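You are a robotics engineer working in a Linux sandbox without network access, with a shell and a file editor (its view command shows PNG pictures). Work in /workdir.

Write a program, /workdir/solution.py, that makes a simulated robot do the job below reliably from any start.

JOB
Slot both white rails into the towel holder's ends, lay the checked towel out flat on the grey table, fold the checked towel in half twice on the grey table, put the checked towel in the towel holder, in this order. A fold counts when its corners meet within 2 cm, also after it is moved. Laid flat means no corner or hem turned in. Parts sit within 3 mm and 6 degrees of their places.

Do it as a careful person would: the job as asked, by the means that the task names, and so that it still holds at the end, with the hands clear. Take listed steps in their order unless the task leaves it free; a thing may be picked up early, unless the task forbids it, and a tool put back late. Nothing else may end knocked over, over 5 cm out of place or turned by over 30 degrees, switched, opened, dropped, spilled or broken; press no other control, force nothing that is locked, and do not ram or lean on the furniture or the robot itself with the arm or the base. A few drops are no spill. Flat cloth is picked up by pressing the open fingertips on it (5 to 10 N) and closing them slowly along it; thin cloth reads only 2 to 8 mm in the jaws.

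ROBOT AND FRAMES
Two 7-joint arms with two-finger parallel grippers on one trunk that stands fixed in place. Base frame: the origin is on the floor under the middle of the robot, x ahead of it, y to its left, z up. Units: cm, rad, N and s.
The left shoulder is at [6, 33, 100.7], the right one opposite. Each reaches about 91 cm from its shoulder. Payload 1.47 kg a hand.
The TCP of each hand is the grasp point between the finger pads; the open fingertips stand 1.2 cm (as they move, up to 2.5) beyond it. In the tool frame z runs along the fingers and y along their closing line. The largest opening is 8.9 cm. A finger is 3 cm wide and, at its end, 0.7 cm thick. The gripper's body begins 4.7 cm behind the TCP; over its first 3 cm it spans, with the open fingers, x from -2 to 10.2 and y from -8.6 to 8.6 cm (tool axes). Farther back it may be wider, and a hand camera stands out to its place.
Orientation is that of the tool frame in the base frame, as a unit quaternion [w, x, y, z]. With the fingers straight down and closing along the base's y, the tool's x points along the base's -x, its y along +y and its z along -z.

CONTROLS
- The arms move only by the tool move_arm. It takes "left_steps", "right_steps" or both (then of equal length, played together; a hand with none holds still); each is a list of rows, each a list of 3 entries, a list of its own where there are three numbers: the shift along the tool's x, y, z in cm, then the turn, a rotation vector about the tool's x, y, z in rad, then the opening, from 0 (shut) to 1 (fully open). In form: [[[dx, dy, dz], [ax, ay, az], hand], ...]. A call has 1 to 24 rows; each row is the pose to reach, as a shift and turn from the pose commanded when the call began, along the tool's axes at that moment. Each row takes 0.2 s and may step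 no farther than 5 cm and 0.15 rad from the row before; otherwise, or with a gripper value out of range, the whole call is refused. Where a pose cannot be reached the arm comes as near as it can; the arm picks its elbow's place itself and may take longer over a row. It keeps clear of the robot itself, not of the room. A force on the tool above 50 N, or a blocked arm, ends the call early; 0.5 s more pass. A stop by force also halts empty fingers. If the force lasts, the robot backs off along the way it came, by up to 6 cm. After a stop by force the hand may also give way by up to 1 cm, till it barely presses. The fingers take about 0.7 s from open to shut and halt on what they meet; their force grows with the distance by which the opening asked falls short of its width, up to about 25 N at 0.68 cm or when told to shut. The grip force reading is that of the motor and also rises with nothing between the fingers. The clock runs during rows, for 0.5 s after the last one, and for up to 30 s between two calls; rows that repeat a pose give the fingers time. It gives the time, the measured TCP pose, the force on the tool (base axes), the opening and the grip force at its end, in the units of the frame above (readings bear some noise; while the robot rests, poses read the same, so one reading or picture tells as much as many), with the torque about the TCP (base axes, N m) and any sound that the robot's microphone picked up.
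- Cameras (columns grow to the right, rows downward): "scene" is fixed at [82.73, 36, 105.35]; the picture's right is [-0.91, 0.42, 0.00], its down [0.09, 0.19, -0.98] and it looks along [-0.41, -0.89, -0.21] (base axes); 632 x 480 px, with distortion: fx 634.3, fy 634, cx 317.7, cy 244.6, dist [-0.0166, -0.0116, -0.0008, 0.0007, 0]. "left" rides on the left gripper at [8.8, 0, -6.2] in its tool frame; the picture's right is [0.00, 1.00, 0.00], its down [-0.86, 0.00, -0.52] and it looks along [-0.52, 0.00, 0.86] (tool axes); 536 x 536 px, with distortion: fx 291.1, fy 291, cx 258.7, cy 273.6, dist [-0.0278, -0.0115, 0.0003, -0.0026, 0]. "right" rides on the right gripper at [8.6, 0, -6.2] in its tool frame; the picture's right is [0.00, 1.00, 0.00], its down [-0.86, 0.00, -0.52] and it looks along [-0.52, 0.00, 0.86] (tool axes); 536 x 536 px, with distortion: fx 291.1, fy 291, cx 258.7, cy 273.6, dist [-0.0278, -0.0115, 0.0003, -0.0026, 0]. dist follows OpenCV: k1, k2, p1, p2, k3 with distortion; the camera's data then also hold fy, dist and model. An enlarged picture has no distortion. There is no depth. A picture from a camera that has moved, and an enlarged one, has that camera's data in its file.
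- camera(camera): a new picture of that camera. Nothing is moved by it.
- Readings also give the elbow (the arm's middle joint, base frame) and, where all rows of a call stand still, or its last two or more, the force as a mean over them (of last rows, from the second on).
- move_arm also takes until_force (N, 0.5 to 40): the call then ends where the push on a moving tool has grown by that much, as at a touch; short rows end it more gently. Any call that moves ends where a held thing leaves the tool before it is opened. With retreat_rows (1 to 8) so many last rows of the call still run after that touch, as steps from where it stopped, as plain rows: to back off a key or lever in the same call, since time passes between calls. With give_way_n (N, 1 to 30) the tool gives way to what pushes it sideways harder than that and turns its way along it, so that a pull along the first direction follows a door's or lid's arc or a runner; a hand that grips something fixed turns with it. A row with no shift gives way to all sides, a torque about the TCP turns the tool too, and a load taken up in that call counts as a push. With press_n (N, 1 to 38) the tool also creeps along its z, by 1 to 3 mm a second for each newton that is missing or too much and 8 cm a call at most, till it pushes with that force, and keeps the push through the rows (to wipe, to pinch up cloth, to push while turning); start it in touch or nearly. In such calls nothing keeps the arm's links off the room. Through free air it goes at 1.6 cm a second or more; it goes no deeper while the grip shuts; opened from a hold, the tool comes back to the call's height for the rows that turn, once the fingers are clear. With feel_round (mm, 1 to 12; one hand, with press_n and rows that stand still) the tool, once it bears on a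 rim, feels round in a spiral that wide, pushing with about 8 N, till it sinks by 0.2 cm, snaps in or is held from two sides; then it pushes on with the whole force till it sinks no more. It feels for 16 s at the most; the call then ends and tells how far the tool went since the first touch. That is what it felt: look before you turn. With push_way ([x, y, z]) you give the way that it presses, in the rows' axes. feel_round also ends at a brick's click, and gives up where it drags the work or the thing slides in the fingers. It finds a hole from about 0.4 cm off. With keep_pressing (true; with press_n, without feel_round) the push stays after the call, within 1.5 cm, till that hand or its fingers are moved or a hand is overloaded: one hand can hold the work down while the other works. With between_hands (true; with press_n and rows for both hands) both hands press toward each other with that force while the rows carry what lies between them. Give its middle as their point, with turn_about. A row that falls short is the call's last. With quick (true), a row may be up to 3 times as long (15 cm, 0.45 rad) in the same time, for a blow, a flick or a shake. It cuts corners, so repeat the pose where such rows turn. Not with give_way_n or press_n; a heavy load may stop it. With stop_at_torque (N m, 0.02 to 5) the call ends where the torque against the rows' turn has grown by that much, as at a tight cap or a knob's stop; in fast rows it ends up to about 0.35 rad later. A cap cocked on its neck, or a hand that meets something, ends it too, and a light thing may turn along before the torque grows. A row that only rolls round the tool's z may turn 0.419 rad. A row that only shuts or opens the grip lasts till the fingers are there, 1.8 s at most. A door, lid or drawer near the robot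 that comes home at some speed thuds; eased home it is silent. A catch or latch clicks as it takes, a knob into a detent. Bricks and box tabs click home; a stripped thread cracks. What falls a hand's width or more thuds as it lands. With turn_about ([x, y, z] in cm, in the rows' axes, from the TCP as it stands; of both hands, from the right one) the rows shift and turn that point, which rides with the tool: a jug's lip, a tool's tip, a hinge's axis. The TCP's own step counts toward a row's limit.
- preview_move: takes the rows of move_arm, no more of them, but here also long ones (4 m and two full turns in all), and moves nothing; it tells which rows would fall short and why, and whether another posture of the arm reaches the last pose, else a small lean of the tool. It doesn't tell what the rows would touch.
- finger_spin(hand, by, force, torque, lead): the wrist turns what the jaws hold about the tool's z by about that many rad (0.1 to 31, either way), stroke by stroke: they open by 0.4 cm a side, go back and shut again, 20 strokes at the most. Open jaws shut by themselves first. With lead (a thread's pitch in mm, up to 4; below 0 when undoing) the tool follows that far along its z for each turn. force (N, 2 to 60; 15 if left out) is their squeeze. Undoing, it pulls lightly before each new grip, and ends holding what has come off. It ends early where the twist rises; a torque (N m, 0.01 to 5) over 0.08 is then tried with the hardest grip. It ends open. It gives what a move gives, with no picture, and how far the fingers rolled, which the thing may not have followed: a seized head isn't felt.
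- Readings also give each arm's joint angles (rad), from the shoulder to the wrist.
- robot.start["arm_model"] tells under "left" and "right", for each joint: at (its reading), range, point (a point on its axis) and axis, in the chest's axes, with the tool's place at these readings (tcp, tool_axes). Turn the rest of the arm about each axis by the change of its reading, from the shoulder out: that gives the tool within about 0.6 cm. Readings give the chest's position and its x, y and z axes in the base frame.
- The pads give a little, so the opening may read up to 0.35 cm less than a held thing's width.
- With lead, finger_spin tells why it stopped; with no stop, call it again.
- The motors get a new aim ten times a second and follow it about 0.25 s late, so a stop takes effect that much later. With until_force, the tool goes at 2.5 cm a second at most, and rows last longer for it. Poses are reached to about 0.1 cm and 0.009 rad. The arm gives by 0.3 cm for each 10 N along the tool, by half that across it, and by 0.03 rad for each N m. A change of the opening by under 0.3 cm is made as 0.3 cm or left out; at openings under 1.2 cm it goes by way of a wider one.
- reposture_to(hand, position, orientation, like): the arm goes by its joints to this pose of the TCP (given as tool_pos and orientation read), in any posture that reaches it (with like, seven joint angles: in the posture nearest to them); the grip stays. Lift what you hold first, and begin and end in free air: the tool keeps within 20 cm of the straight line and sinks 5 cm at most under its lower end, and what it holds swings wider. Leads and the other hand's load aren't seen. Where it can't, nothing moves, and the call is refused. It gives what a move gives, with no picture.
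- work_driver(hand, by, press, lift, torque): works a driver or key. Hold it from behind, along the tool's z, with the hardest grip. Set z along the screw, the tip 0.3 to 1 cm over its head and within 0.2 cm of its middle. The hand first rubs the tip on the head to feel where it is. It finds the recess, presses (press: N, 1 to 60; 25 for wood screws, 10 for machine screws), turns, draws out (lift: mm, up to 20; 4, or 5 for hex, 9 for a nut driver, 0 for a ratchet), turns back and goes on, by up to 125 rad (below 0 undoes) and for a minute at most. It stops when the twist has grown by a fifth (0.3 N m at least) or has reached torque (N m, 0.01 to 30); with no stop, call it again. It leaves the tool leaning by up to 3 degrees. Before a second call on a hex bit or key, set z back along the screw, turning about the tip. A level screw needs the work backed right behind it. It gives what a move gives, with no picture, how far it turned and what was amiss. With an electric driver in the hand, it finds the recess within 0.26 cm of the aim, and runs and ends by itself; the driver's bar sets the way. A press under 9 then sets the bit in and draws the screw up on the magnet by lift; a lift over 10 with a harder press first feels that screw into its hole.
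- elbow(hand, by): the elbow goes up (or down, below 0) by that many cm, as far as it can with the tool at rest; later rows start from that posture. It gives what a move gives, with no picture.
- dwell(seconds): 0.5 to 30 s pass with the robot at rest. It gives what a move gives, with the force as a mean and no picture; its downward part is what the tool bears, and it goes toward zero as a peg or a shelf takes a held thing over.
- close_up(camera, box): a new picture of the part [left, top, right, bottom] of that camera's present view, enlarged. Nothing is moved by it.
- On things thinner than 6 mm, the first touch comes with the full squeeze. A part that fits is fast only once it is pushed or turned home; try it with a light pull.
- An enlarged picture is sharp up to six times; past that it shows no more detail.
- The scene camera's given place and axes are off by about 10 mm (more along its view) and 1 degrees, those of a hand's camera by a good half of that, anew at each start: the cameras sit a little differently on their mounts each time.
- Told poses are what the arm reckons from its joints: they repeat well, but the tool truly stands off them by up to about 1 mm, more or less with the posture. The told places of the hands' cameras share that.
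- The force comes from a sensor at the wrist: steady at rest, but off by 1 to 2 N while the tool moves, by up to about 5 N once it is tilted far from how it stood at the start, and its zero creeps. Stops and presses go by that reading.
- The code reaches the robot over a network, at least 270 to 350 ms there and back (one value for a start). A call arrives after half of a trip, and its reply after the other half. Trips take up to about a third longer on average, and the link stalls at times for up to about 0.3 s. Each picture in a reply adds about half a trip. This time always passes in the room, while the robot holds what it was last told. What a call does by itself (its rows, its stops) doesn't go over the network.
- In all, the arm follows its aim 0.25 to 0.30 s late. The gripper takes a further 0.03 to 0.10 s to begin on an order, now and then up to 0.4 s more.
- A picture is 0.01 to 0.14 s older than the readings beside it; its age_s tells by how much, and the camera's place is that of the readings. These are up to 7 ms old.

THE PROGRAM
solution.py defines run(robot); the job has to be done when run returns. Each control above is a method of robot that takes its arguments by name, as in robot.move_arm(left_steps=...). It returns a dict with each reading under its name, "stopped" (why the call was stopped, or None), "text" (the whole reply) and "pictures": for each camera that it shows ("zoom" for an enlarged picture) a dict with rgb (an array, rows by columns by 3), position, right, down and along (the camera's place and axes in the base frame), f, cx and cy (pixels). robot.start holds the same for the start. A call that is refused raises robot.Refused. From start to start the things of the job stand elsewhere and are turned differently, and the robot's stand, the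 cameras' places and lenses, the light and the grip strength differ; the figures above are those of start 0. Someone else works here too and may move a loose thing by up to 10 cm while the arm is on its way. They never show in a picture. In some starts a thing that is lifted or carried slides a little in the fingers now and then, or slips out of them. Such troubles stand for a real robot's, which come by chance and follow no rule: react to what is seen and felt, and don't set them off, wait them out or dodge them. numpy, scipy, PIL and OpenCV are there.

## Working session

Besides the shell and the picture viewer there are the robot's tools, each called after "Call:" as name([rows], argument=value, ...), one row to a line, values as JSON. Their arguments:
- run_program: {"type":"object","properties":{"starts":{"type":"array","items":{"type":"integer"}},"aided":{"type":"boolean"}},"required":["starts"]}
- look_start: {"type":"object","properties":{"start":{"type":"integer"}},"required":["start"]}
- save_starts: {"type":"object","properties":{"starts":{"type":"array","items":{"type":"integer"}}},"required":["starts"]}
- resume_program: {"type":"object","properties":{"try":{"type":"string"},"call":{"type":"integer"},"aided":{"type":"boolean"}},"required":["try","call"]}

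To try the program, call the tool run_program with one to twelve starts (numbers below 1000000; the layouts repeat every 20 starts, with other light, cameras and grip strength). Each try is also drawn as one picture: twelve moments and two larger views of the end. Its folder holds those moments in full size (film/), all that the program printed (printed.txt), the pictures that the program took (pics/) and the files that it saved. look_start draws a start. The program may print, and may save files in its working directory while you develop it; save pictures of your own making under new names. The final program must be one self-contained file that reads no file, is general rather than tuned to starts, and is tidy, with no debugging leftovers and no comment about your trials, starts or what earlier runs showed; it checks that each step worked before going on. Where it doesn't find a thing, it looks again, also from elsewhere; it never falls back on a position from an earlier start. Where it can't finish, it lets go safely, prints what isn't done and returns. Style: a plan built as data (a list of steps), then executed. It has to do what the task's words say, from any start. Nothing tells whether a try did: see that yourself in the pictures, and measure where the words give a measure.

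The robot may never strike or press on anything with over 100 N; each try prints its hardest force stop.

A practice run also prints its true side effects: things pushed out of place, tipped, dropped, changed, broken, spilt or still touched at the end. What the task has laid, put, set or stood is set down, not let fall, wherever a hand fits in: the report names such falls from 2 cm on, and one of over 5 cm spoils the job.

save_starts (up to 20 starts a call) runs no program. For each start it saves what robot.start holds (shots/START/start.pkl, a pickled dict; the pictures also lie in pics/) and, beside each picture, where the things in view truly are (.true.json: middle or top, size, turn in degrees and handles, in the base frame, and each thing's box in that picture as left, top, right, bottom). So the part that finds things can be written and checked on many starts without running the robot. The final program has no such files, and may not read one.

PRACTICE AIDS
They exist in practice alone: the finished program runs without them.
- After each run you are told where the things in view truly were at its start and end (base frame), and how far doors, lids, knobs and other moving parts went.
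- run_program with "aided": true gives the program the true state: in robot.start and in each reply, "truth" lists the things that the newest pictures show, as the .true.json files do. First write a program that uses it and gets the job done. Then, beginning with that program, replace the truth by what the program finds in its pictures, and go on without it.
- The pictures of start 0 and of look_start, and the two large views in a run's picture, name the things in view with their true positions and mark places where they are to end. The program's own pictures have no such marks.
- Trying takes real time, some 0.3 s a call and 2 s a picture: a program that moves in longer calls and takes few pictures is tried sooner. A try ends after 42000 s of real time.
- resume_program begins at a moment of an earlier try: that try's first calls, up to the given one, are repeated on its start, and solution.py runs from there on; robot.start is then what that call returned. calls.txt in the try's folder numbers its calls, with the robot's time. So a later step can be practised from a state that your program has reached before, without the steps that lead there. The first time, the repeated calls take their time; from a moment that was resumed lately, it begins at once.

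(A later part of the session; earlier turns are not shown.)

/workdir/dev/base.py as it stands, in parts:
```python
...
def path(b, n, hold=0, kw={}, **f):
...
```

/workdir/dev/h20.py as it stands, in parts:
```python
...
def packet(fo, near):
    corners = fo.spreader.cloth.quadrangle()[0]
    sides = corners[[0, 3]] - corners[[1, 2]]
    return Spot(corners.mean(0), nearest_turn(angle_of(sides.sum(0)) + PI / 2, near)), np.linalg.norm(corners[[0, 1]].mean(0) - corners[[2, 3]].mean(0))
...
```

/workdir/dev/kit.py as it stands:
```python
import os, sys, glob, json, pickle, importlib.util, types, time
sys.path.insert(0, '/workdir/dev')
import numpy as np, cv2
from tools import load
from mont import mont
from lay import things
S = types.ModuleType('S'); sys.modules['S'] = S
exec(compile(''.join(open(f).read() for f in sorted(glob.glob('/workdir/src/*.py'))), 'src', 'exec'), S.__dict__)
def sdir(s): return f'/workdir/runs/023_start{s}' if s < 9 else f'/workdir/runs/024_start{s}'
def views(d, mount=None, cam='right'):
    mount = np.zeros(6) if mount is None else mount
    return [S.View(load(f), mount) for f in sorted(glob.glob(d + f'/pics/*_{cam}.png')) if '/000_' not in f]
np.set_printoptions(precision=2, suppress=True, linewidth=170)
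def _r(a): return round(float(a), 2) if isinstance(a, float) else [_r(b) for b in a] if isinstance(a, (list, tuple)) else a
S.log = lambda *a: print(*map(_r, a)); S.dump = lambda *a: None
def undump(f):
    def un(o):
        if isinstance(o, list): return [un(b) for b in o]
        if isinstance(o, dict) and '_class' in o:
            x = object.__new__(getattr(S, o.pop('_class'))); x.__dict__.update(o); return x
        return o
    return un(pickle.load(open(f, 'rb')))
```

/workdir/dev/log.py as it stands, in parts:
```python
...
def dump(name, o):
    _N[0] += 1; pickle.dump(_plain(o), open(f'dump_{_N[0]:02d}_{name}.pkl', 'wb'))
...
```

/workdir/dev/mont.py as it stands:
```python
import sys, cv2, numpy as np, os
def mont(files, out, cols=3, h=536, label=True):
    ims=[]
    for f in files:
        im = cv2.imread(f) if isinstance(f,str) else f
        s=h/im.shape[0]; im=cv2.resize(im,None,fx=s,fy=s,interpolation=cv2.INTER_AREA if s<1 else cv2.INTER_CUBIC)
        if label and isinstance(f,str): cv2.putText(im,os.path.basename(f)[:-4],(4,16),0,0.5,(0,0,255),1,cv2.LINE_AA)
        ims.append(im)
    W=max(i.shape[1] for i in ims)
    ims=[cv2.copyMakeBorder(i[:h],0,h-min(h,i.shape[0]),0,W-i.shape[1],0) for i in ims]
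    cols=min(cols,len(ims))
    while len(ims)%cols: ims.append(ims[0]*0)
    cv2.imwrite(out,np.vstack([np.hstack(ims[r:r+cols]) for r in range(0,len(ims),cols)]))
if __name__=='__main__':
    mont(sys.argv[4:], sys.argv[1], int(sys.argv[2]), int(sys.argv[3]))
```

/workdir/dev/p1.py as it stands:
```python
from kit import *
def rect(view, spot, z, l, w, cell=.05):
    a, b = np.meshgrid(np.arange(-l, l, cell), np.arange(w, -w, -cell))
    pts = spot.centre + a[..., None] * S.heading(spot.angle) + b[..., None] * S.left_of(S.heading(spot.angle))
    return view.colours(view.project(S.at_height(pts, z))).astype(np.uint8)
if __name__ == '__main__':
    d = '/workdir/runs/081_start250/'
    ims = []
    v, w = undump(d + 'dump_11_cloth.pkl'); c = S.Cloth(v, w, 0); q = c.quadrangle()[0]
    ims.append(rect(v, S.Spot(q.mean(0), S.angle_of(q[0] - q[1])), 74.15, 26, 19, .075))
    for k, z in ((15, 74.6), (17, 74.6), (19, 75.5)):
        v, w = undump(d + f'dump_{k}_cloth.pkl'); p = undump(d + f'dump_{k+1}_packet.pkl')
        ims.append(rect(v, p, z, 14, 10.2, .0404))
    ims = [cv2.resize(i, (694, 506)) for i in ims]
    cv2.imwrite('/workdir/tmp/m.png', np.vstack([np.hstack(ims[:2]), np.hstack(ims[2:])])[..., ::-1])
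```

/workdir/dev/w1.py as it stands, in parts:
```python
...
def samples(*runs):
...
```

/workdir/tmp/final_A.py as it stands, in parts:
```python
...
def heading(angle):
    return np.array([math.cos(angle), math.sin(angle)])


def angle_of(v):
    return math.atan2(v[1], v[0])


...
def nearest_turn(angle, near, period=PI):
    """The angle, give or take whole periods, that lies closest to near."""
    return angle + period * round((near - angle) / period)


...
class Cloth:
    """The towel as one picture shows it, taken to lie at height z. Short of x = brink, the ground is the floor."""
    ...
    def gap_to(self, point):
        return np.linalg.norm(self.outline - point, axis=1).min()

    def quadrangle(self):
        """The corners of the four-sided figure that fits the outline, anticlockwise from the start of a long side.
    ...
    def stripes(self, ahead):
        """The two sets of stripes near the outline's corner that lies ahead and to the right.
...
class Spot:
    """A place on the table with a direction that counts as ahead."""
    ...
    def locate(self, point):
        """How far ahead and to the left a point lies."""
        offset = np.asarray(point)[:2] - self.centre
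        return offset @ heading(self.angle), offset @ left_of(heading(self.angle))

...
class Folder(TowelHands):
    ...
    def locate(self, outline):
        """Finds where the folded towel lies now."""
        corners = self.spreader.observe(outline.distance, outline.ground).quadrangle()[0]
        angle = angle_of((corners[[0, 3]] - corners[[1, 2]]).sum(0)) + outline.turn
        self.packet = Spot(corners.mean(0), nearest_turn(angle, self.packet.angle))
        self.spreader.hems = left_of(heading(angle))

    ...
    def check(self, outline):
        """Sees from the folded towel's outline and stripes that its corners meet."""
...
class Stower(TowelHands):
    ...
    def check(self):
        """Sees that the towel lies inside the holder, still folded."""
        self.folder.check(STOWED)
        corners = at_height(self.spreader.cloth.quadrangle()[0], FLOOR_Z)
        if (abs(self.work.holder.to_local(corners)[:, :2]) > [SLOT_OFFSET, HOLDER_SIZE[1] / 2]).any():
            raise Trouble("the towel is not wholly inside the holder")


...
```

```bash
cd /workdir/dev; cat w5.py; time python3 w5.py 094 102 105 2>&1 | cut -c1-190
```

```text
from kit import *
from w1 import samples
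import math, multiprocessing as mp
S.truth=lambda *a:None
def un(o):
    if isinstance(o,list): return [un(b) for b in o]
    if isinstance(o,dict) and '_class' in o:
        x=object.__new__(getattr(S,o['_class'])); x.__dict__.update({k:un(v) for k,v in o.items() if k!='_class'}); return x
    return o
def one(s):
    out=[]; S.log=lambda *a:out.append(a)
    d=os.path.dirname(s['file']); n=int(s['file'].split('_')[-2])
    fs=sorted((f for f in glob.glob(d+'/dump_*_cloth.pkl') if int(f.split('_')[-2])<n),key=lambda f:-int(f.split('_')[-2]))
    flat=None
    for f in fs[:8]:
        try: c=S.Cloth(*undump(f),0)
        except S.Trouble: continue
        if c.area>1450: flat=c; break
    if flat is None: return None
    q=flat.quadrangle()[0]; ang=S.nearest_turn(S.angle_of(q[1]-q[0]),0)
    outline={'c1':S.HALF,'c3':S.STOWED}.get(s['kind'],S.QUARTER)
    sp=types.SimpleNamespace(table=types.SimpleNamespace(room=lambda *a:np.ones(1)))
    def obs(dist,z): sp.cloth=S.Cloth(*undump(s['file']),0,z); return sp.cloth
    sp.observe=obs
    fo=object.__new__(S.Folder); fo.spreader=sp; fo.margins=flat.stripes(ang).offsets
    p=s['packet']; p=S.Spot(*p) if isinstance(p,tuple) else p
    if s['kind']=='c1':
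        hem=S.angle_of(s['C'][:,:2].mean(0)-p.centre); p=S.Spot(p.centre,hem)
    fo.packet=p
    try: fo.check(outline); ok=True
    except S.Trouble: ok=False
    sp_=[a for a in out if a[0]=='spread'][0]
    top=s['C'][np.argmin(np.linalg.norm(s['C'][:,:2]-sp_[4],axis=1))]
    return s['run'],s['kind'],s['spread'],ok,round(sp_[1],1),round(sp_[3],1),fo.margins.round(2),round(np.linalg.norm(top[:2]-sp_[4]),1)
if __name__=='__main__':
    L=list(samples(*sys.argv[1:])) if len(sys.argv)>1 else pickle.load(open('/workdir/tmp/samples.pkl','rb'))
    with mp.Pool(4) as P: R=[r for r in P.map(one,L) if r]
    for r in sorted(R,key=lambda r:(r[1],r[2])):
        if os.environ.get("ALL") or len(sys.argv)>1 or (r[2]<=2)!=r[3] or r[2]>2: print(*r)
    print(len(R),'false rejects',sum(r[2]<=2 and not r[3] for r in R),'misses',sum(r[2]>2 and r[3] for r in R))
    M=np.array([r[6] for r in R]); print(np.unique(M.round(1),axis=0).tolist())
094_start315 c1 0.3 True 0.3 0.0 [0.17 5.31] 0.1
094_start323 c1 0.3 True 0.3 0.0 [0.27 5.11] 0.1
105_start342 c1 0.4 True 0.3 0.0 [0.27 5.26] 0.4
094_start317 c1 0.5 True 0.6 0.0 [5.91 5.26] 0.4
102_start324 c1 0.5 True 0.2 0.0 [0.37 5.31] 0.2
102_start335 c1 0.5 True 0.4 0.0 [0.07 5.31] 0.3
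105_start337 c1 0.5 True 0.3 0.0 [0.22 4.82] 0.1
105_start344 c1 0.5 True 0.3 0.0 [0.12 5.21] 0.4
105_start345 c1 0.5 True 0.1 0.0 [0.27 5.07] 0.1
102_start325 c1 0.6 True 0.2 0.0 [5.31 4.37] 0.2
105_start343 c1 0.6 True 0.4 0.0 [0.22 5.21] 0.4
094_start316 c1 0.7 True 0.3 0.0 [0.22 4.97] 0.1
094_start320 c1 0.7 True 0.4 0.0 [0.07 5.16] 0.3
102_start329 c1 0.7 True 0.5 0.0 [0.12 4.82] 0.4
105_start339 c1 0.7 True 0.1 0.0 [0.32 5.31] 0.2
094_start312 c1 0.8 True 0.6 0.0 [4.97 4.03] 0.4
094_start313 c1 0.8 True 0.3 0.0 [0.32 5.11] 0.1
094_start314 c1 0.8 True 0.3 0.0 [0.27 5.21] 0.2
094_start321 c1 0.8 True 0.3 0.0 [5.31 5.11] 0.5
102_start332 c1 0.8 True 0.2 0.0 [0.27 5.36] 0.3
102_start334 c1 0.8 True 0.3 0.0 [0.27 5.21] 0.2
105_start341 c1 0.8 True 0.2 0.0 [0.27 5.21] 0.5
094_start312 c1 0.9 True 0.3 0.0 [0.07 5.16] 0.3
094_start319 c1 0.9 True 0.3 0.0 [0.42 5.31] 0.3
102_start327 c1 0.9 True 0.2 0.0 [5.16 4.27] 0.2
102_start330 c1 0.9 True 0.2 0.0 [0.22 5.11] 0.4
105_start347 c1 0.9 True 0.4 0.0 [0.32 5.02] 0.3
105_start338 c1 1.0 True 0.9 0.0 [4.77 4.92] 0.4
102_start329 c1 1.8 False 0.8 7.0 [0.12 4.82] 0.3
102_start329 c1 1.8 False 0.8 9.3 [0.12 4.82] 0.4
105_start346 c1 2.3 True 0.5 0.0 [5.31 5.16] 0.3
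105_start346 c1 2.3 True 1.6 1.6 [5.31 5.16] 0.2
094_start322 c1 2.5 True 0.3 0.0 [0.22 5.21] 0.2
105_start340 c1 2.5 True 0.7 0.0 [5.07 5.02] 0.4
105_start339 c1 3.1 True 1.3 0.1 [4.77 5.31] 0.9
094_start318 c1 5.1 True 0.5 0.0 [0.12 4.82] 0.4
094_start316 c2 1.1 True 1.1 0.0 [0.22 4.97] 0.2
105_start342 c2 1.1 True 1.3 0.2 [0.27 5.26] 0.2
105_start343 c2 1.2 True 1.4 0.0 [0.22 5.21] 0.4
105_start344 c2 1.2 True 1.6 0.0 [0.12 5.21] 0.3
094_start317 c2 1.3 True 1.6 0.0 [5.91 5.26] 0.3
105_start337 c2 1.3 True 1.2 0.0 [0.22 4.82] 0.2
094_start315 c2 1.4 True 1.7 0.1 [0.17 5.31] 0.1
094_start323 c2 1.4 True 1.4 0.0 [0.27 5.11] 0.3
102_start324 c2 1.4 True 1.5 0.0 [0.37 5.31] 0.5
105_start345 c2 1.4 True 1.2 0.0 [0.27 5.07] 0.1
094_start314 c2 1.5 True 1.7 0.0 [0.27 5.21] 0.2
094_start319 c2 1.5 True 1.7 0.3 [0.42 5.31] 0.3
102_start327 c2 1.5 True 1.5 0.0 [5.16 4.27] 0.3
094_start312 c2 1.6 True 1.4 0.0 [0.07 5.16] 0.2
094_start321 c2 1.6 True 1.3 0.0 [5.31 5.11] 0.2
105_start339 c2 1.6 True 1.8 0.0 [0.32 5.31] 0.0
102_start325 c2 1.7 True 1.5 0.0 [5.31 4.37] 0.3
102_start325 c2 1.8 True 1.5 0.0 [5.31 4.37] 0.1
102_start334 c2 1.8 True 1.6 0.0 [0.27 5.21] 0.3
102_start332 c2 1.9 True 1.4 0.0 [0.27 5.36] 0.3
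105_start347 c2 2.0 True 1.2 0.0 [0.32 5.02] 0.5
105_start341 c2 2.2 True 1.6 0.0 [0.27 5.21] 0.6
102_start335 c2 2.5 False 2.2 0.0 [0.07 5.31] 0.4
102_start335 c2 2.5 False 2.2 0.1 [0.07 5.31] 0.3
094_start320 c2 2.8 False 2.1 0.0 [0.07 5.16] 0.3
094_start312 c2 3.0 True 1.5 0.0 [4.97 4.03] 0.4
094_start313 c2 3.3 False 2.5 0.0 [0.32 5.11] 0.1
105_start339 c2 3.4 False 3.1 0.0 [4.77 5.31] 0.7
105_start339 c2 3.4 False 3.1 0.0 [4.77 5.31] 0.7
102_start330 c2 3.7 True 1.7 0.0 [0.22 5.11] 0.5
094_start318 c2 4.6 True 1.6 0.0 [0.12 4.82] 0.3
105_start338 c2 5.0 False 4.1 0.3 [4.77 4.92] 0.4
105_start338 c2 5.0 False 4.1 0.3 [4.77 4.92] 0.5
094_start322 c2 6.0 False 2.4 1.4 [0.22 5.21] 0.6
105_start344 c3 1.1 True 1.4 0.0 [0.12 5.21] 0.3
105_start336 c3 1.2 True 1.3 0.0 [5.31 5.26] 0.3
094_start312 c3 1.4 True 2.0 0.0 [4.97 4.03] 0.4
094_start316 c3 1.4 True 1.4 0.1 [0.22 4.97] 0.4
094_start317 c3 1.4 True 2.0 0.0 [5.91 5.26] 0.4
105_start345 c3 1.4 True 1.3 0.0 [0.27 5.07] 0.3
094_start314 c3 1.5 True 1.6 0.3 [0.27 5.21] 0.3
105_start343 c3 1.5 True 1.9 0.0 [0.22 5.21] 0.2
105_start343 c3 1.5 True 1.8 0.0 [0.22 5.21] 0.2
105_start347 c3 1.8 True 1.5 0.0 [0.32 5.02] 0.5
102_start327 c3 2.0 False 2.1 0.0 [5.16 4.27] 0.3
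102_start327 c3 2.0 False 2.0 0.0 [5.16 4.27] 0.3
105_start339 c3 2.0 False 2.2 0.1 [0.32 5.31] 0.1
105_start339 c3 2.0 False 2.5 0.0 [0.32 5.31] 0.1
105_start342 c3 2.0 False 2.1 0.1 [0.27 5.26] 0.1
105_start341 c3 2.1 True 1.8 0.0 [0.27 5.21] 0.4
102_start334 c3 2.2 False 2.6 0.4 [0.27 5.21] 0.2
102_start334 c3 2.2 False 2.7 0.1 [0.27 5.21] 0.2
102_start332 c3 2.5 False 2.1 0.0 [0.27 5.36] 0.2
102_start330 c3 2.7 False 2.7 0.0 [0.22 5.11] 0.2
102_start330 c3 2.7 False 2.7 0.0 [0.22 5.11] 0.2
094_start320 c3 2.8 False 3.1 0.0 [0.07 5.16] 0.4
094_start320 c3 2.8 False 3.2 0.0 [0.07 5.16] 0.4
094_start323 c3 2.8 False 2.8 0.5 [0.27 5.11] 0.4
094_start313 c3 3.1 False 2.7 0.0 [0.32 5.11] 0.1
094_start313 c3 3.1 False 2.7 0.0 [0.32 5.11] 0.1
102_start324 c3 3.3 False 3.1 0.0 [0.37 5.31] 0.1
102_start324 c3 3.3 False 3.1 0.1 [0.37 5.31] 0.2
094_start315 c3 3.7 False 3.0 2.4 [0.17 5.31] 3.9
094_start315 c3 3.7 False 3.1 2.3 [0.17 5.31] 3.9
094_start319 c3 4.4 False 3.5 1.0 [0.42 5.31] 0.9
094_start318 c3 5.3 False 2.1 0.0 [0.12 4.82] 0.3
094_start322 c3 5.9 False 3.1 5.0 [0.22 5.21] 0.8
094_start322 c3 5.9 False 3.2 5.2 [0.22 5.21] 0.8
094_start312 c3 7.4 False 4.9 19.8 [0.07 5.16] 0.7
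094_start312 c3 7.4 False 4.5 19.2 [0.07 5.16] 0.8
094_start321 c3 13.3 False 1.2 9.8 [5.31 5.11] 0.4
105_start342 sl 1.0 True 1.3 0.0 [0.27 5.26] 0.2
094_start316 sl 1.2 True 1.0 0.0 [0.22 4.97] 0.1
094_start317 sl 1.2 True 1.7 0.0 [5.91 5.26] 0.4
105_start337 sl 1.2 True 1.2 0.0 [0.22 4.82] 0.1
105_start343 sl 1.2 True 1.2 0.0 [0.22 5.21] 0.4
105_start344 sl 1.2 True 1.6 0.0 [0.12 5.21] 0.3
094_start315 sl 1.4 True 1.6 0.0 [0.17 5.31] 0.1
094_start323 sl 1.4 True 1.3 0.0 [0.27 5.11] 0.3
094_start314 sl 1.5 True 1.9 0.0 [0.27 5.21] 0.2
102_start324 sl 1.5 True 1.5 0.0 [0.37 5.31] 0.4
105_start345 sl 1.5 True 1.1 0.0 [0.27 5.07] 0.2
094_start312 sl 1.6 True 1.5 0.0 [0.07 5.16] 0.2
094_start319 sl 1.6 True 1.6 0.3 [0.42 5.31] 0.4
102_start327 sl 1.6 True 1.6 0.0 [5.16 4.27] 0.3
105_start339 sl 1.6 True 1.7 0.0 [0.32 5.31] 0.1
094_start321 sl 1.7 True 1.3 0.0 [5.31 5.11] 0.4
102_start325 sl 1.7 True 1.5 0.0 [5.31 4.37] 0.3
102_start325 sl 1.7 True 1.4 0.0 [5.31 4.37] 0.3
102_start332 sl 1.9 True 1.4 0.0 [0.27 5.36] 0.2
102_start334 sl 1.9 True 1.7 0.0 [0.27 5.21] 0.2
105_start347 sl 2.0 True 1.2 0.0 [0.32 5.02] 0.5
105_start341 sl 2.1 True 1.6 0.0 [0.27 5.21] 0.6
094_start320 sl 2.8 False 2.0 0.0 [0.07 5.16] 0.3
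094_start312 sl 3.0 True 1.5 0.0 [4.97 4.03] 0.4
094_start313 sl 3.2 False 2.5 0.0 [0.32 5.11] 0.1
102_start330 sl 3.6 True 1.6 0.0 [0.22 5.11] 0.5
094_start318 sl 4.6 True 1.9 0.0 [0.12 4.82] 0.4
094_start322 sl 6.0 False 2.4 0.5 [0.22 5.21] 0.6
135 false rejects 7 misses 15
[[0.1, 4.8], [0.1, 5.2], [0.1, 5.3], [0.2, 4.8], [0.2, 5.0], [0.2, 5.1], [0.2, 5.2], [0.2, 5.3], [0.3, 5.0], [0.3, 5.1], [0.3, 5.2], [0.3, 5.3], [0.3, 5.4], [0.4, 5.3], [4.8, 4.9], [4.8, 5.3
real	0m34.925s
user	1m5.196s
sys	0m3.412s
```

```bash
cd /workdir/dev; cat w1.py | head -40; cat > z1.py <<'EOF'
from kit import *
from w1 import samples
import math
for s in sorted(samples('094','102','105'),key=lambda s:(s['kind'],s['spread'])):
    if s['kind'] in('sl','c3') and s['spread']<3.8:
        p=s['packet']; p=S.Spot(*p) if isinstance(p,tuple) else p
        C=s['C'][np.argsort(s['C'][:,2])]
        L=np.array([[*p.locate(c[:2]),c[2]] for c in C]); L[:,1]=abs(L[:,1]); L-=L[0]
        print(s['run'][-3:],s['kind'],s['spread'],' | '.join('%4.1f %4.1f %4.1f'%tuple(r) for r in L[1:]))
EOF
python3 z1.py
```

```text
"""packet checks with their true corners"""
from kit import *
from p1 import rect
import re
def samples(*runs):
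    for d in sorted(sum([glob.glob(f'/workdir/runs/{a}*') for a in runs],[])):
        try: L=open(d+'/log.txt').read().splitlines()
        except: continue
        packs=sorted(glob.glob(d+'/dump_*_packet.pkl'),key=lambda f:int(f.split('_')[-2]))
        P=[undump(f) for f in packs]
        step=''; used=0
        for i,l in enumerate(L):
            if l.startswith('STEP'): step=l
            if l.startswith('folded') and i+1<len(L) and 'pairs' in L[i+1]:
                v=np.array([float(x) for x in re.findall(r'-?\d+\.\d*|inf',l)][7:15]).reshape(4,2)
                k=next((k for k in range(used,len(P)) if np.linalg.norm(P[k].centre-v.mean(0))<0.02),None)
                if k is None: continue
                used=k+1
                t=[float(x) for x in re.findall(r'-?\d+\.\d*',L[i+1])]
                C=np.array(t[:12]).reshape(4,3)+[t[12],t[13],74]
                n=int(packs[k].split('_')[-2])
                kind='c1' if 'first' in step else 'c2' if 'second' in step else 'c3' if 'lies folded' in step else 'sl'
                yield dict(run=d[14:],kind=kind,C=C,packet=P[k],file=f'{d}/dump_{n-1:02d}_cloth.pkl',quad=v,spread=max(t[-6:]) if kind!='c1' else max(t[-6:-4]))
if __name__=='__main__':
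    kinds=sys.argv[1].split(','); ims=[]
    for s in samples(*sys.argv[2:]):
        if s['kind'] not in kinds: continue
        p,C=s['packet'],s['C']; view=undump(s['file'])[0]
        loc=np.array([[*p.locate(c),c[2]-74] for c in C]); o=np.argsort(-loc[:,2])
        print(s['run'],s['kind'],s['spread'],'  '.join('%d:(%5.1f %5.1f %3.1f)'%(k,*loc[k]) for k in range(4)))
        z=75.4 if s['kind']=='c3' else 74.6; cell=.075
        im=np.ascontiguousarray(rect(view,p,z,15,11,cell)[...,::-1])
        for k in range(4):
            q=view.on_plane(view.project(C[k][None]),z)[0] if hasattr(view,'on_plane') else C[k]
            a,b=p.locate(q); cv2.circle(im,(int((a+15)/cell),int((11-b)/cell)),2,[(0,0,255),(255,0,0),(255,255,0),(255,0,255)][k],-1)
        cv2.putText(im,f"{s['run'][-3:]} {s['kind']} {s['spread']}",(4,14),0,.5,(0,0,255),1,cv2.LINE_AA); ims.append(im)
    while len(ims)%5: ims.append(ims[0]*0)
    cv2.imwrite('/workdir/tmp/m.png',np.vstack([np.hstack(ims[k:k+5]) for k in range(0,len(ims),5)]))
344 c3 1.1 -0.7  0.6  0.0 | -0.8  0.7  0.1 | -0.6  0.2  0.7
336 c3 1.2  0.8 -0.9  0.0 | -0.2 -0.4  0.5 |  0.3 -0.9  0.8
312 c3 1.4 -0.2  0.8  0.1 |  0.1 -0.4  0.8 | -0.2  0.7  1.2
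316 c3 1.4 -0.5  1.0  0.1 | -1.0  1.0  0.1 | -0.7  0.1  0.7
317 c3 1.4 -0.3  0.7  0.0 | -0.5  1.0  0.1 |  0.0  0.0  1.0
345 c3 1.4 -0.2  0.8  0.1 | -0.8  1.1  0.2 | -0.5  0.4  1.0
314 c3 1.5 -0.7  1.3  0.1 | -0.8  1.0  0.3 | -0.6  0.2  0.5
343 c3 1.5 -0.8  1.1  0.1 | -1.0  1.1  0.3 | -0.3  0.5  0.8
343 c3 1.5 -0.8  1.1  0.1 | -1.0  1.1  0.3 | -0.3  0.5  0.8
347 c3 1.8  0.7 -1.7  0.1 | -0.2 -0.2  0.3 |  0.3 -0.9  0.6
327 c3 2.0 -0.9  1.7  0.1 | -0.9  1.8  0.3 | -0.7  1.1  0.5
327 c3 2.0 -0.9  1.7  0.1 | -0.9  1.8  0.3 | -0.7  1.1  0.5
337 c3 2.0 -0.6  1.1  0.1 | -1.5  1.3  0.2 | -1.4  0.7  0.9
337 c3 2.0 -0.6  1.1  0.1 | -1.5  1.3  0.2 | -1.4  0.7  0.9
339 c3 2.0 -0.7  1.7  0.1 | -1.1  1.6  0.2 | -0.7  1.0  0.4
339 c3 2.0 -0.7  1.7  0.1 | -1.1  1.6  0.2 | -0.7  1.0  0.4
342 c3 2.0  1.2 -1.3  0.2 | -0.4 -0.2  0.2 | -0.0 -0.5  0.4
341 c3 2.1  1.1 -1.3  0.1 | -0.1 -0.7  1.1 | -0.4 -0.2  1.1
334 c3 2.2  0.6 -1.8  0.2 | -0.7 -0.1  0.5 | -0.3 -1.3  1.3
334 c3 2.2  0.6 -1.8  0.2 | -0.7 -0.1  0.5 | -0.3 -1.3  1.3
332 c3 2.5  0.6 -2.1  0.3 | -0.5  0.0  0.3 | -0.2 -0.2  0.7
330 c3 2.7  0.3  0.0  0.0 |  0.9 -2.5  0.1 |  0.0 -0.7  0.3
330 c3 2.7  0.3  0.0  0.0 |  0.9 -2.5  0.1 |  0.0 -0.7  0.3
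320 c3 2.8 -1.2  2.4  0.0 |  0.0  0.1  1.0 | -0.9  1.7  1.0
320 c3 2.8 -1.1  2.4  0.0 |  0.0  0.1  1.0 | -0.9  1.7  1.0
323 c3 2.8  0.2 -0.3  0.0 |  2.1 -1.7  0.1 | -0.2 -0.3  0.4
313 c3 3.1 -1.0  2.5  0.0 | -1.6  2.6  0.1 | -0.5  0.7  0.9
313 c3 3.1 -1.0  2.5  0.0 | -1.6  2.6  0.1 | -0.5  0.7  0.9
324 c3 3.3  0.7 -1.5  0.1 | -1.5  0.9  0.2 | -1.5  0.7  0.7
324 c3 3.3  0.7 -1.5  0.1 | -1.5  0.9  0.2 | -1.5  0.7  0.7
315 c3 3.7  0.2 -0.6  0.1 |  2.2 -1.5  0.4 |  2.5 -2.6  0.5
315 c3 3.7  0.2 -0.6  0.1 |  2.2 -1.5  0.4 |  2.5 -2.6  0.5
342 sl 1.0 -0.0  0.6  0.2 | -0.7  0.7  0.3 | -0.3  0.3  0.5
316 sl 1.2  0.4  1.0  0.2 | -0.5  1.0  0.4 | -0.1  0.3  0.9
317 sl 1.2  0.1  0.7  0.2 | -0.5  1.1  0.2 |  0.0  0.3  0.8
337 sl 1.2  0.2  0.9  0.1 | -0.5  1.1  0.2 | -0.1  0.3  0.8
343 sl 1.2  0.1  0.9  0.1 | -0.5  1.1  0.3 |  0.3  0.6  0.8
344 sl 1.2  0.0  0.8  0.1 | -0.3  1.2  0.2 |  0.2  0.5  0.7
315 sl 1.4  0.1  0.8  0.1 | -0.5  1.2  0.4 |  0.0  0.4  0.5
323 sl 1.4  0.0  0.8  0.1 | -0.5  1.3  0.2 | -0.0  0.6  0.4
314 sl 1.5 -0.1  1.2  0.0 | -0.7  1.2  0.3 | -0.0  0.5  0.6
324 sl 1.5 -0.4  1.0  0.1 | -0.8  1.2  0.5 | -0.4  0.7  0.8
345 sl 1.5  0.1  0.9  0.2 | -0.6  1.3  0.2 | -0.0  0.6  0.8
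312 sl 1.6  0.2  1.1  0.1 | -0.9  1.2  0.3 | -0.1  0.3  1.1
319 sl 1.6  0.1  1.2  0.0 | -0.8  1.3  0.3 | -0.2  0.7  0.5
327 sl 1.6 -0.0  1.5  0.2 | -0.3  1.5  0.4 |  0.2  0.7  0.6
339 sl 1.6 -0.8  1.3  0.3 |  0.1  1.1  0.4 | -0.1  0.8  0.5
321 sl 1.7 -0.4  0.7  0.8 | -0.6  1.3  0.9 | -0.2  0.6  1.0
325 sl 1.7 -0.2  1.4  0.2 | -0.8  1.6  0.2 | -0.3  0.7  0.7
325 sl 1.7 -0.3  1.3  0.2 | -1.0  1.5  0.2 | -0.7  0.7  0.8
332 sl 1.9 -0.4  1.8  0.0 | -0.6  1.7  0.3 | -0.0  1.3  0.6
334 sl 1.9 -0.3  1.7  0.0 | -0.7  1.7  0.5 |  0.0  0.4  1.3
347 sl 2.0  0.5 -1.5  0.1 | -0.6  0.1  0.3 |  0.2 -0.6  0.6
325 sl 2.1 -0.0  1.3  0.2 | -1.4  1.5  0.3 | -1.3  0.7  0.8
341 sl 2.1 -0.3  1.5  0.1 | -0.7  1.0  1.0 | -1.1  1.4  1.1
320 sl 2.8 -1.0  2.7  0.0 |  0.1  0.6  0.9 | -0.9  1.7  1.0
312 sl 3.0 -1.7 -2.4  0.0 | -0.0 -0.8  0.7 | -0.4  0.1  1.0
313 sl 3.2 -0.6  2.6  0.0 | -1.5  2.9  0.1 |  0.3  0.8  0.9
330 sl 3.6  1.3  3.2  0.1 |  1.0  3.5  0.3 |  1.1  2.4  0.7
```

```bash
cd /workdir/dev; cat > z2.py <<'EOF'
from kit import *
from w1 import samples
import math, multiprocessing as mp
S.truth=lambda *a:None
def one(s):
    out=[]; S.log=lambda *a:out.append(a)
    d=os.path.dirname(s['file']); n=int(s['file'].split('_')[-2])
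    fs=sorted((f for f in glob.glob(d+'/dump_*_cloth.pkl') if int(f.split('_')[-2])<n),key=lambda f:-int(f.split('_')[-2]))
    flat=None
    for f in fs[:8]:
        try: c=S.Cloth(*undump(f),0)
        except S.Trouble: continue
        if c.area>1450: flat=c; break
    if flat is None: return None
    q=flat.quadrangle()[0]; ang=S.nearest_turn(S.angle_of(q[1]-q[0]),0)
    outline={'c1':S.HALF,'c3':S.STOWED}.get(s['kind'],S.QUARTER)
    sp=types.SimpleNamespace(table=types.SimpleNamespace(room=lambda *a:np.ones(1)))
    def obs(dist,z): sp.cloth=S.Cloth(*undump(s['file']),0,z); return sp.cloth
    sp.observe=obs
    fo=object.__new__(S.Folder); fo.spreader=sp; fo.margins=flat.stripes(ang).offsets
    p=s['packet']; p=S.Spot(*p) if isinstance(p,tuple) else p
    if s['kind']=='c1':
        hem=S.angle_of(s['C'][:,:2].mean(0)-p.centre); p=S.Spot(p.centre,hem)
    fo.packet=p
    try: fo.check(outline); ok=True
    except S.Trouble: ok=False
    g={a[0]:a[1:] for a in out}; f=g['folded']; c=sp.cloth; Q=c.quadrangle()[0]
    Q=sorted(Q,key=lambda x:-fo.packet.locate(x)[0])
    fq=sorted(q,key=lambda x:x@S.heading(ang))
    return dict(run=s['run'],kind=s['kind'],true=s['spread'],ok=ok,est=g['spread'][0],stray=f[1],dl=f[2][0]-outline.length,dw=f[2][1]-outline.width,ends=abs(f[0][1]-f[0][3]),gaps=np.round([c.gap_to(x) for x in Q],1),proud=g.get('proud'),m=fo.margins,fg=np.round([flat.gap_to(x) for x in fq],2),C=np.array([[*fo.packet.locate(x),x[2]-74] for x in s['C']]).round(1),file=s['file'],flat=f)
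if __name__=='__main__':
    L=list(samples(*sys.argv[1:]))
    with mp.Pool(4) as P: R=[r for r in P.map(one,L) if r]
    pickle.dump(R,open('/workdir/tmp/z2.pkl','wb'))
    for r in sorted(R,key=lambda r:r['true']):
        if r['kind']=='c1': print(r['run'],r['true'],'est %.1f stray %.1f dl %.1f dw %.1f'%(r['est'],r['stray'],r['dl'],r['dw']),r['gaps'],'flat',r['fg'],r['m'].round(1),r['C'].tolist() if r['true']>1.5 else '')
EOF
python3 z2.py 094 102 105
```

```text
094_start315 0.3 est 0.3 stray 0.5 dl 0.7 dw -0.6 [0.5 0.2 0.1 0.2] flat [0.32 0.16 0.42 0.25] [0.2 5.3] 
094_start323 0.3 est 0.3 stray 0.4 dl 0.7 dw -0.6 [0.4 0.4 0.1 0.1] flat [0.41 0.09 0.39 0.31] [0.3 5.1] 
105_start342 0.4 est 0.3 stray 0.6 dl 0.5 dw -0.6 [0.5 0.3 0.1 0.1] flat [0.71 0.32 0.52 0.21] [0.3 5.3] 
094_start317 0.5 est 0.6 stray 0.4 dl 0.6 dw -0.5 [0.3 0.4 0.  0.1] flat [0.28 0.04 0.14 0.26] [5.9 5.3] 
102_start324 0.5 est 0.2 stray 0.5 dl 0.7 dw -0.7 [0.3 0.3 0.1 0.1] flat [0.33 0.38 0.1  0.27] [0.4 5.3] 
102_start335 0.5 est 0.4 stray 0.4 dl 0.5 dw -0.6 [0.2 0.3 0.2 0.1] flat [0.46 0.57 0.09 0.34] [0.1 5.3] 
105_start337 0.5 est 0.3 stray 0.5 dl 0.5 dw -0.7 [0.5 0.1 0.2 0.2] flat [0.36 0.2  0.23 0.6 ] [0.2 4.8] 
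105_start344 0.5 est 0.3 stray 0.4 dl 0.7 dw -0.6 [0.3 0.3 0.1 0.1] flat [0.55 0.04 0.64 0.39] [0.1 5.2] 
105_start345 0.5 est 0.1 stray 0.4 dl 0.6 dw -0.6 [0.3 0.4 0.3 0.2] flat [0.42 0.18 0.43 0.31] [0.3 5.1] 
102_start325 0.6 est 0.2 stray 0.5 dl 0.6 dw -0.4 [0.3 0.5 0.2 0.1] flat [0.29 0.24 0.69 0.3 ] [5.3 4.4] 
105_start343 0.6 est 0.4 stray 0.4 dl 0.7 dw -0.6 [0.3 0.2 0.1 0.1] flat [0.3  0.25 0.25 0.14] [0.2 5.2] 
094_start316 0.7 est 0.3 stray 0.6 dl 0.5 dw -0.5 [0.5 0.6 0.1 0.1] flat [0.26 0.32 0.47 0.68] [0.2 5. ] 
094_start320 0.7 est 0.4 stray 0.6 dl 0.8 dw -0.4 [0.4 0.2 0.1 0.1] flat [0.21 0.45 0.16 0.53] [0.1 5.2] 
102_start329 0.7 est 0.5 stray 0.4 dl 0.5 dw -0.5 [0.3 0.2 0.1 0.2] flat [0.34 0.44 0.37 0.17] [0.1 4.8] 
105_start339 0.7 est 0.1 stray 0.6 dl 0.7 dw -0.6 [0.6 0.4 0.1 0.1] flat [0.24 0.4  0.54 0.48] [0.3 5.3] 
094_start312 0.8 est 0.6 stray 0.5 dl 0.7 dw -0.3 [0.3 0.2 0.  0.2] flat [0.16 0.15 0.62 0.05] [5. 4.] 
094_start313 0.8 est 0.3 stray 0.3 dl 0.8 dw -0.4 [0.3 0.2 0.1 0.1] flat [0.37 0.05 0.52 0.12] [0.3 5.1] 
094_start314 0.8 est 0.3 stray 0.5 dl 0.8 dw -0.3 [0.5 0.2 0.1 0.1] flat [0.16 0.3  0.26 0.54] [0.3 5.2] 
094_start321 0.8 est 0.3 stray 0.4 dl 0.5 dw -0.3 [0.3 0.3 0.2 0.1] flat [0.28 0.3  0.36 0.27] [5.3 5.1] 
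102_start332 0.8 est 0.2 stray 0.5 dl 0.9 dw -0.5 [0.2 0.5 0.2 0.1] flat [0.3  0.43 0.35 0.3 ] [0.3 5.4] 
102_start334 0.8 est 0.3 stray 0.3 dl 0.5 dw -0.5 [0.1 0.3 0.  0.1] flat [0.27 0.32 0.2  0.39] [0.3 5.2] 
105_start341 0.8 est 0.2 stray 0.3 dl 0.7 dw -0.5 [0.3 0.3 0.1 0. ] flat [0.36 0.48 0.31 0.42] [0.3 5.2] 
094_start312 0.9 est 0.3 stray 0.4 dl 0.6 dw -0.6 [0.3 0.1 0.1 0.1] flat [0.16 0.56 0.4  0.29] [0.1 5.2] 
094_start319 0.9 est 0.3 stray 0.6 dl 0.6 dw -0.7 [0.3 0.1 0.  0.1] flat [0.29 0.52 0.35 0.56] [0.4 5.3] 
102_start327 0.9 est 0.2 stray 1.2 dl 0.9 dw -0.4 [0.4 0.3 1.2 0.1] flat [0.33 0.24 0.34 0.15] [5.2 4.3] 
102_start330 0.9 est 0.2 stray 0.5 dl 0.7 dw -0.1 [0.5 0.1 0.1 0.1] flat [0.15 0.08 0.32 0.4 ] [0.2 5.1] 
105_start347 0.9 est 0.4 stray 0.4 dl 0.9 dw -0.5 [0.3 0.4 0.1 0.1] flat [0.44 0.34 0.14 0.49] [0.3 5. ] 
105_start338 1.0 est 0.9 stray 0.5 dl 0.7 dw -0.3 [0.5 0.3 0.1 0.2] flat [0.57 0.51 0.67 0.3 ] [4.8 4.9] 
102_start329 1.8 est 0.8 stray 1.2 dl -0.3 dw 0.2 [1.2 0.9 0.3 0.3] flat [0.34 0.44 0.37 0.17] [0.1 4.8] [[11.0, -16.6, 0.5], [11.6, 15.0, 0.2], [11.0, 16.7, 0.1], [11.0, -16.5, 0.1]]
102_start329 1.8 est 0.8 stray 1.2 dl -0.3 dw 0.3 [1.2 0.9 0.3 0.4] flat [0.34 0.44 0.37 0.17] [0.1 4.8] [[11.0, -16.6, 0.5], [11.5, 14.9, 0.2], [11.0, 16.6, 0.1], [10.9, -16.6, 0.1]]
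105_start346 2.3 est 0.5 stray 0.5 dl 0.9 dw -0.4 [0.5 0.5 0.1 0.3] flat [0.3  0.54 0.37 0.4 ] [5.3 5.2] [[11.5, -17.2, 0.3], [10.0, 15.1, 0.1], [11.5, 16.9, 0.2], [11.3, -16.8, 0.4]]
105_start346 2.3 est 1.6 stray 0.8 dl 0.3 dw 0.1 [0.6 0.8 0.  0.1] flat [0.3  0.54 0.37 0.4 ] [5.3 5.2] [[10.8, -17.2, 0.3], [9.6, 14.9, 0.1], [11.3, 16.4, 0.3], [11.4, -15.3, 0.3]]
094_start322 2.5 est 0.3 stray 0.5 dl 0.6 dw -0.6 [0.4 0.2 0.1 0.1] flat [0.29 0.42 0.15 0.21] [0.2 5.2] [[11.6, -16.9, 0.4], [11.6, 16.9, 0.4], [11.6, 17.1, 0.1], [10.0, -14.9, 0.1]]
105_start340 2.5 est 0.7 stray 0.5 dl 0.7 dw -0.3 [0.5 0.5 0.1 0.2] flat [0.2  0.23 0.28 0.41] [5.1 5. ] [[11.6, -17.1, 0.1], [9.8, 15.2, 0.1], [11.4, 17.0, 0.2], [11.6, -16.4, 0.3]]
105_start339 3.1 est 1.3 stray 0.8 dl 1.2 dw -0.3 [0.8 0.8 0.7 0.4] flat [0.39 0.73 0.56 0.55] [4.8 5.3] [[11.1, -17.4, 0.1], [10.0, 14.7, 0.1], [11.6, 17.4, 0.1], [11.8, -15.8, 0.3]]
094_start318 5.1 est 0.5 stray 0.3 dl 0.7 dw -0.6 [0.3 0.3 0.1 0.1] flat [0.44 0.25 0.21 0.2 ] [0.1 4.8] [[11.3, -17.0, 0.7], [11.5, 16.5, 0.6], [11.6, 16.9, 0.1], [8.1, -13.0, 0.4]]
```

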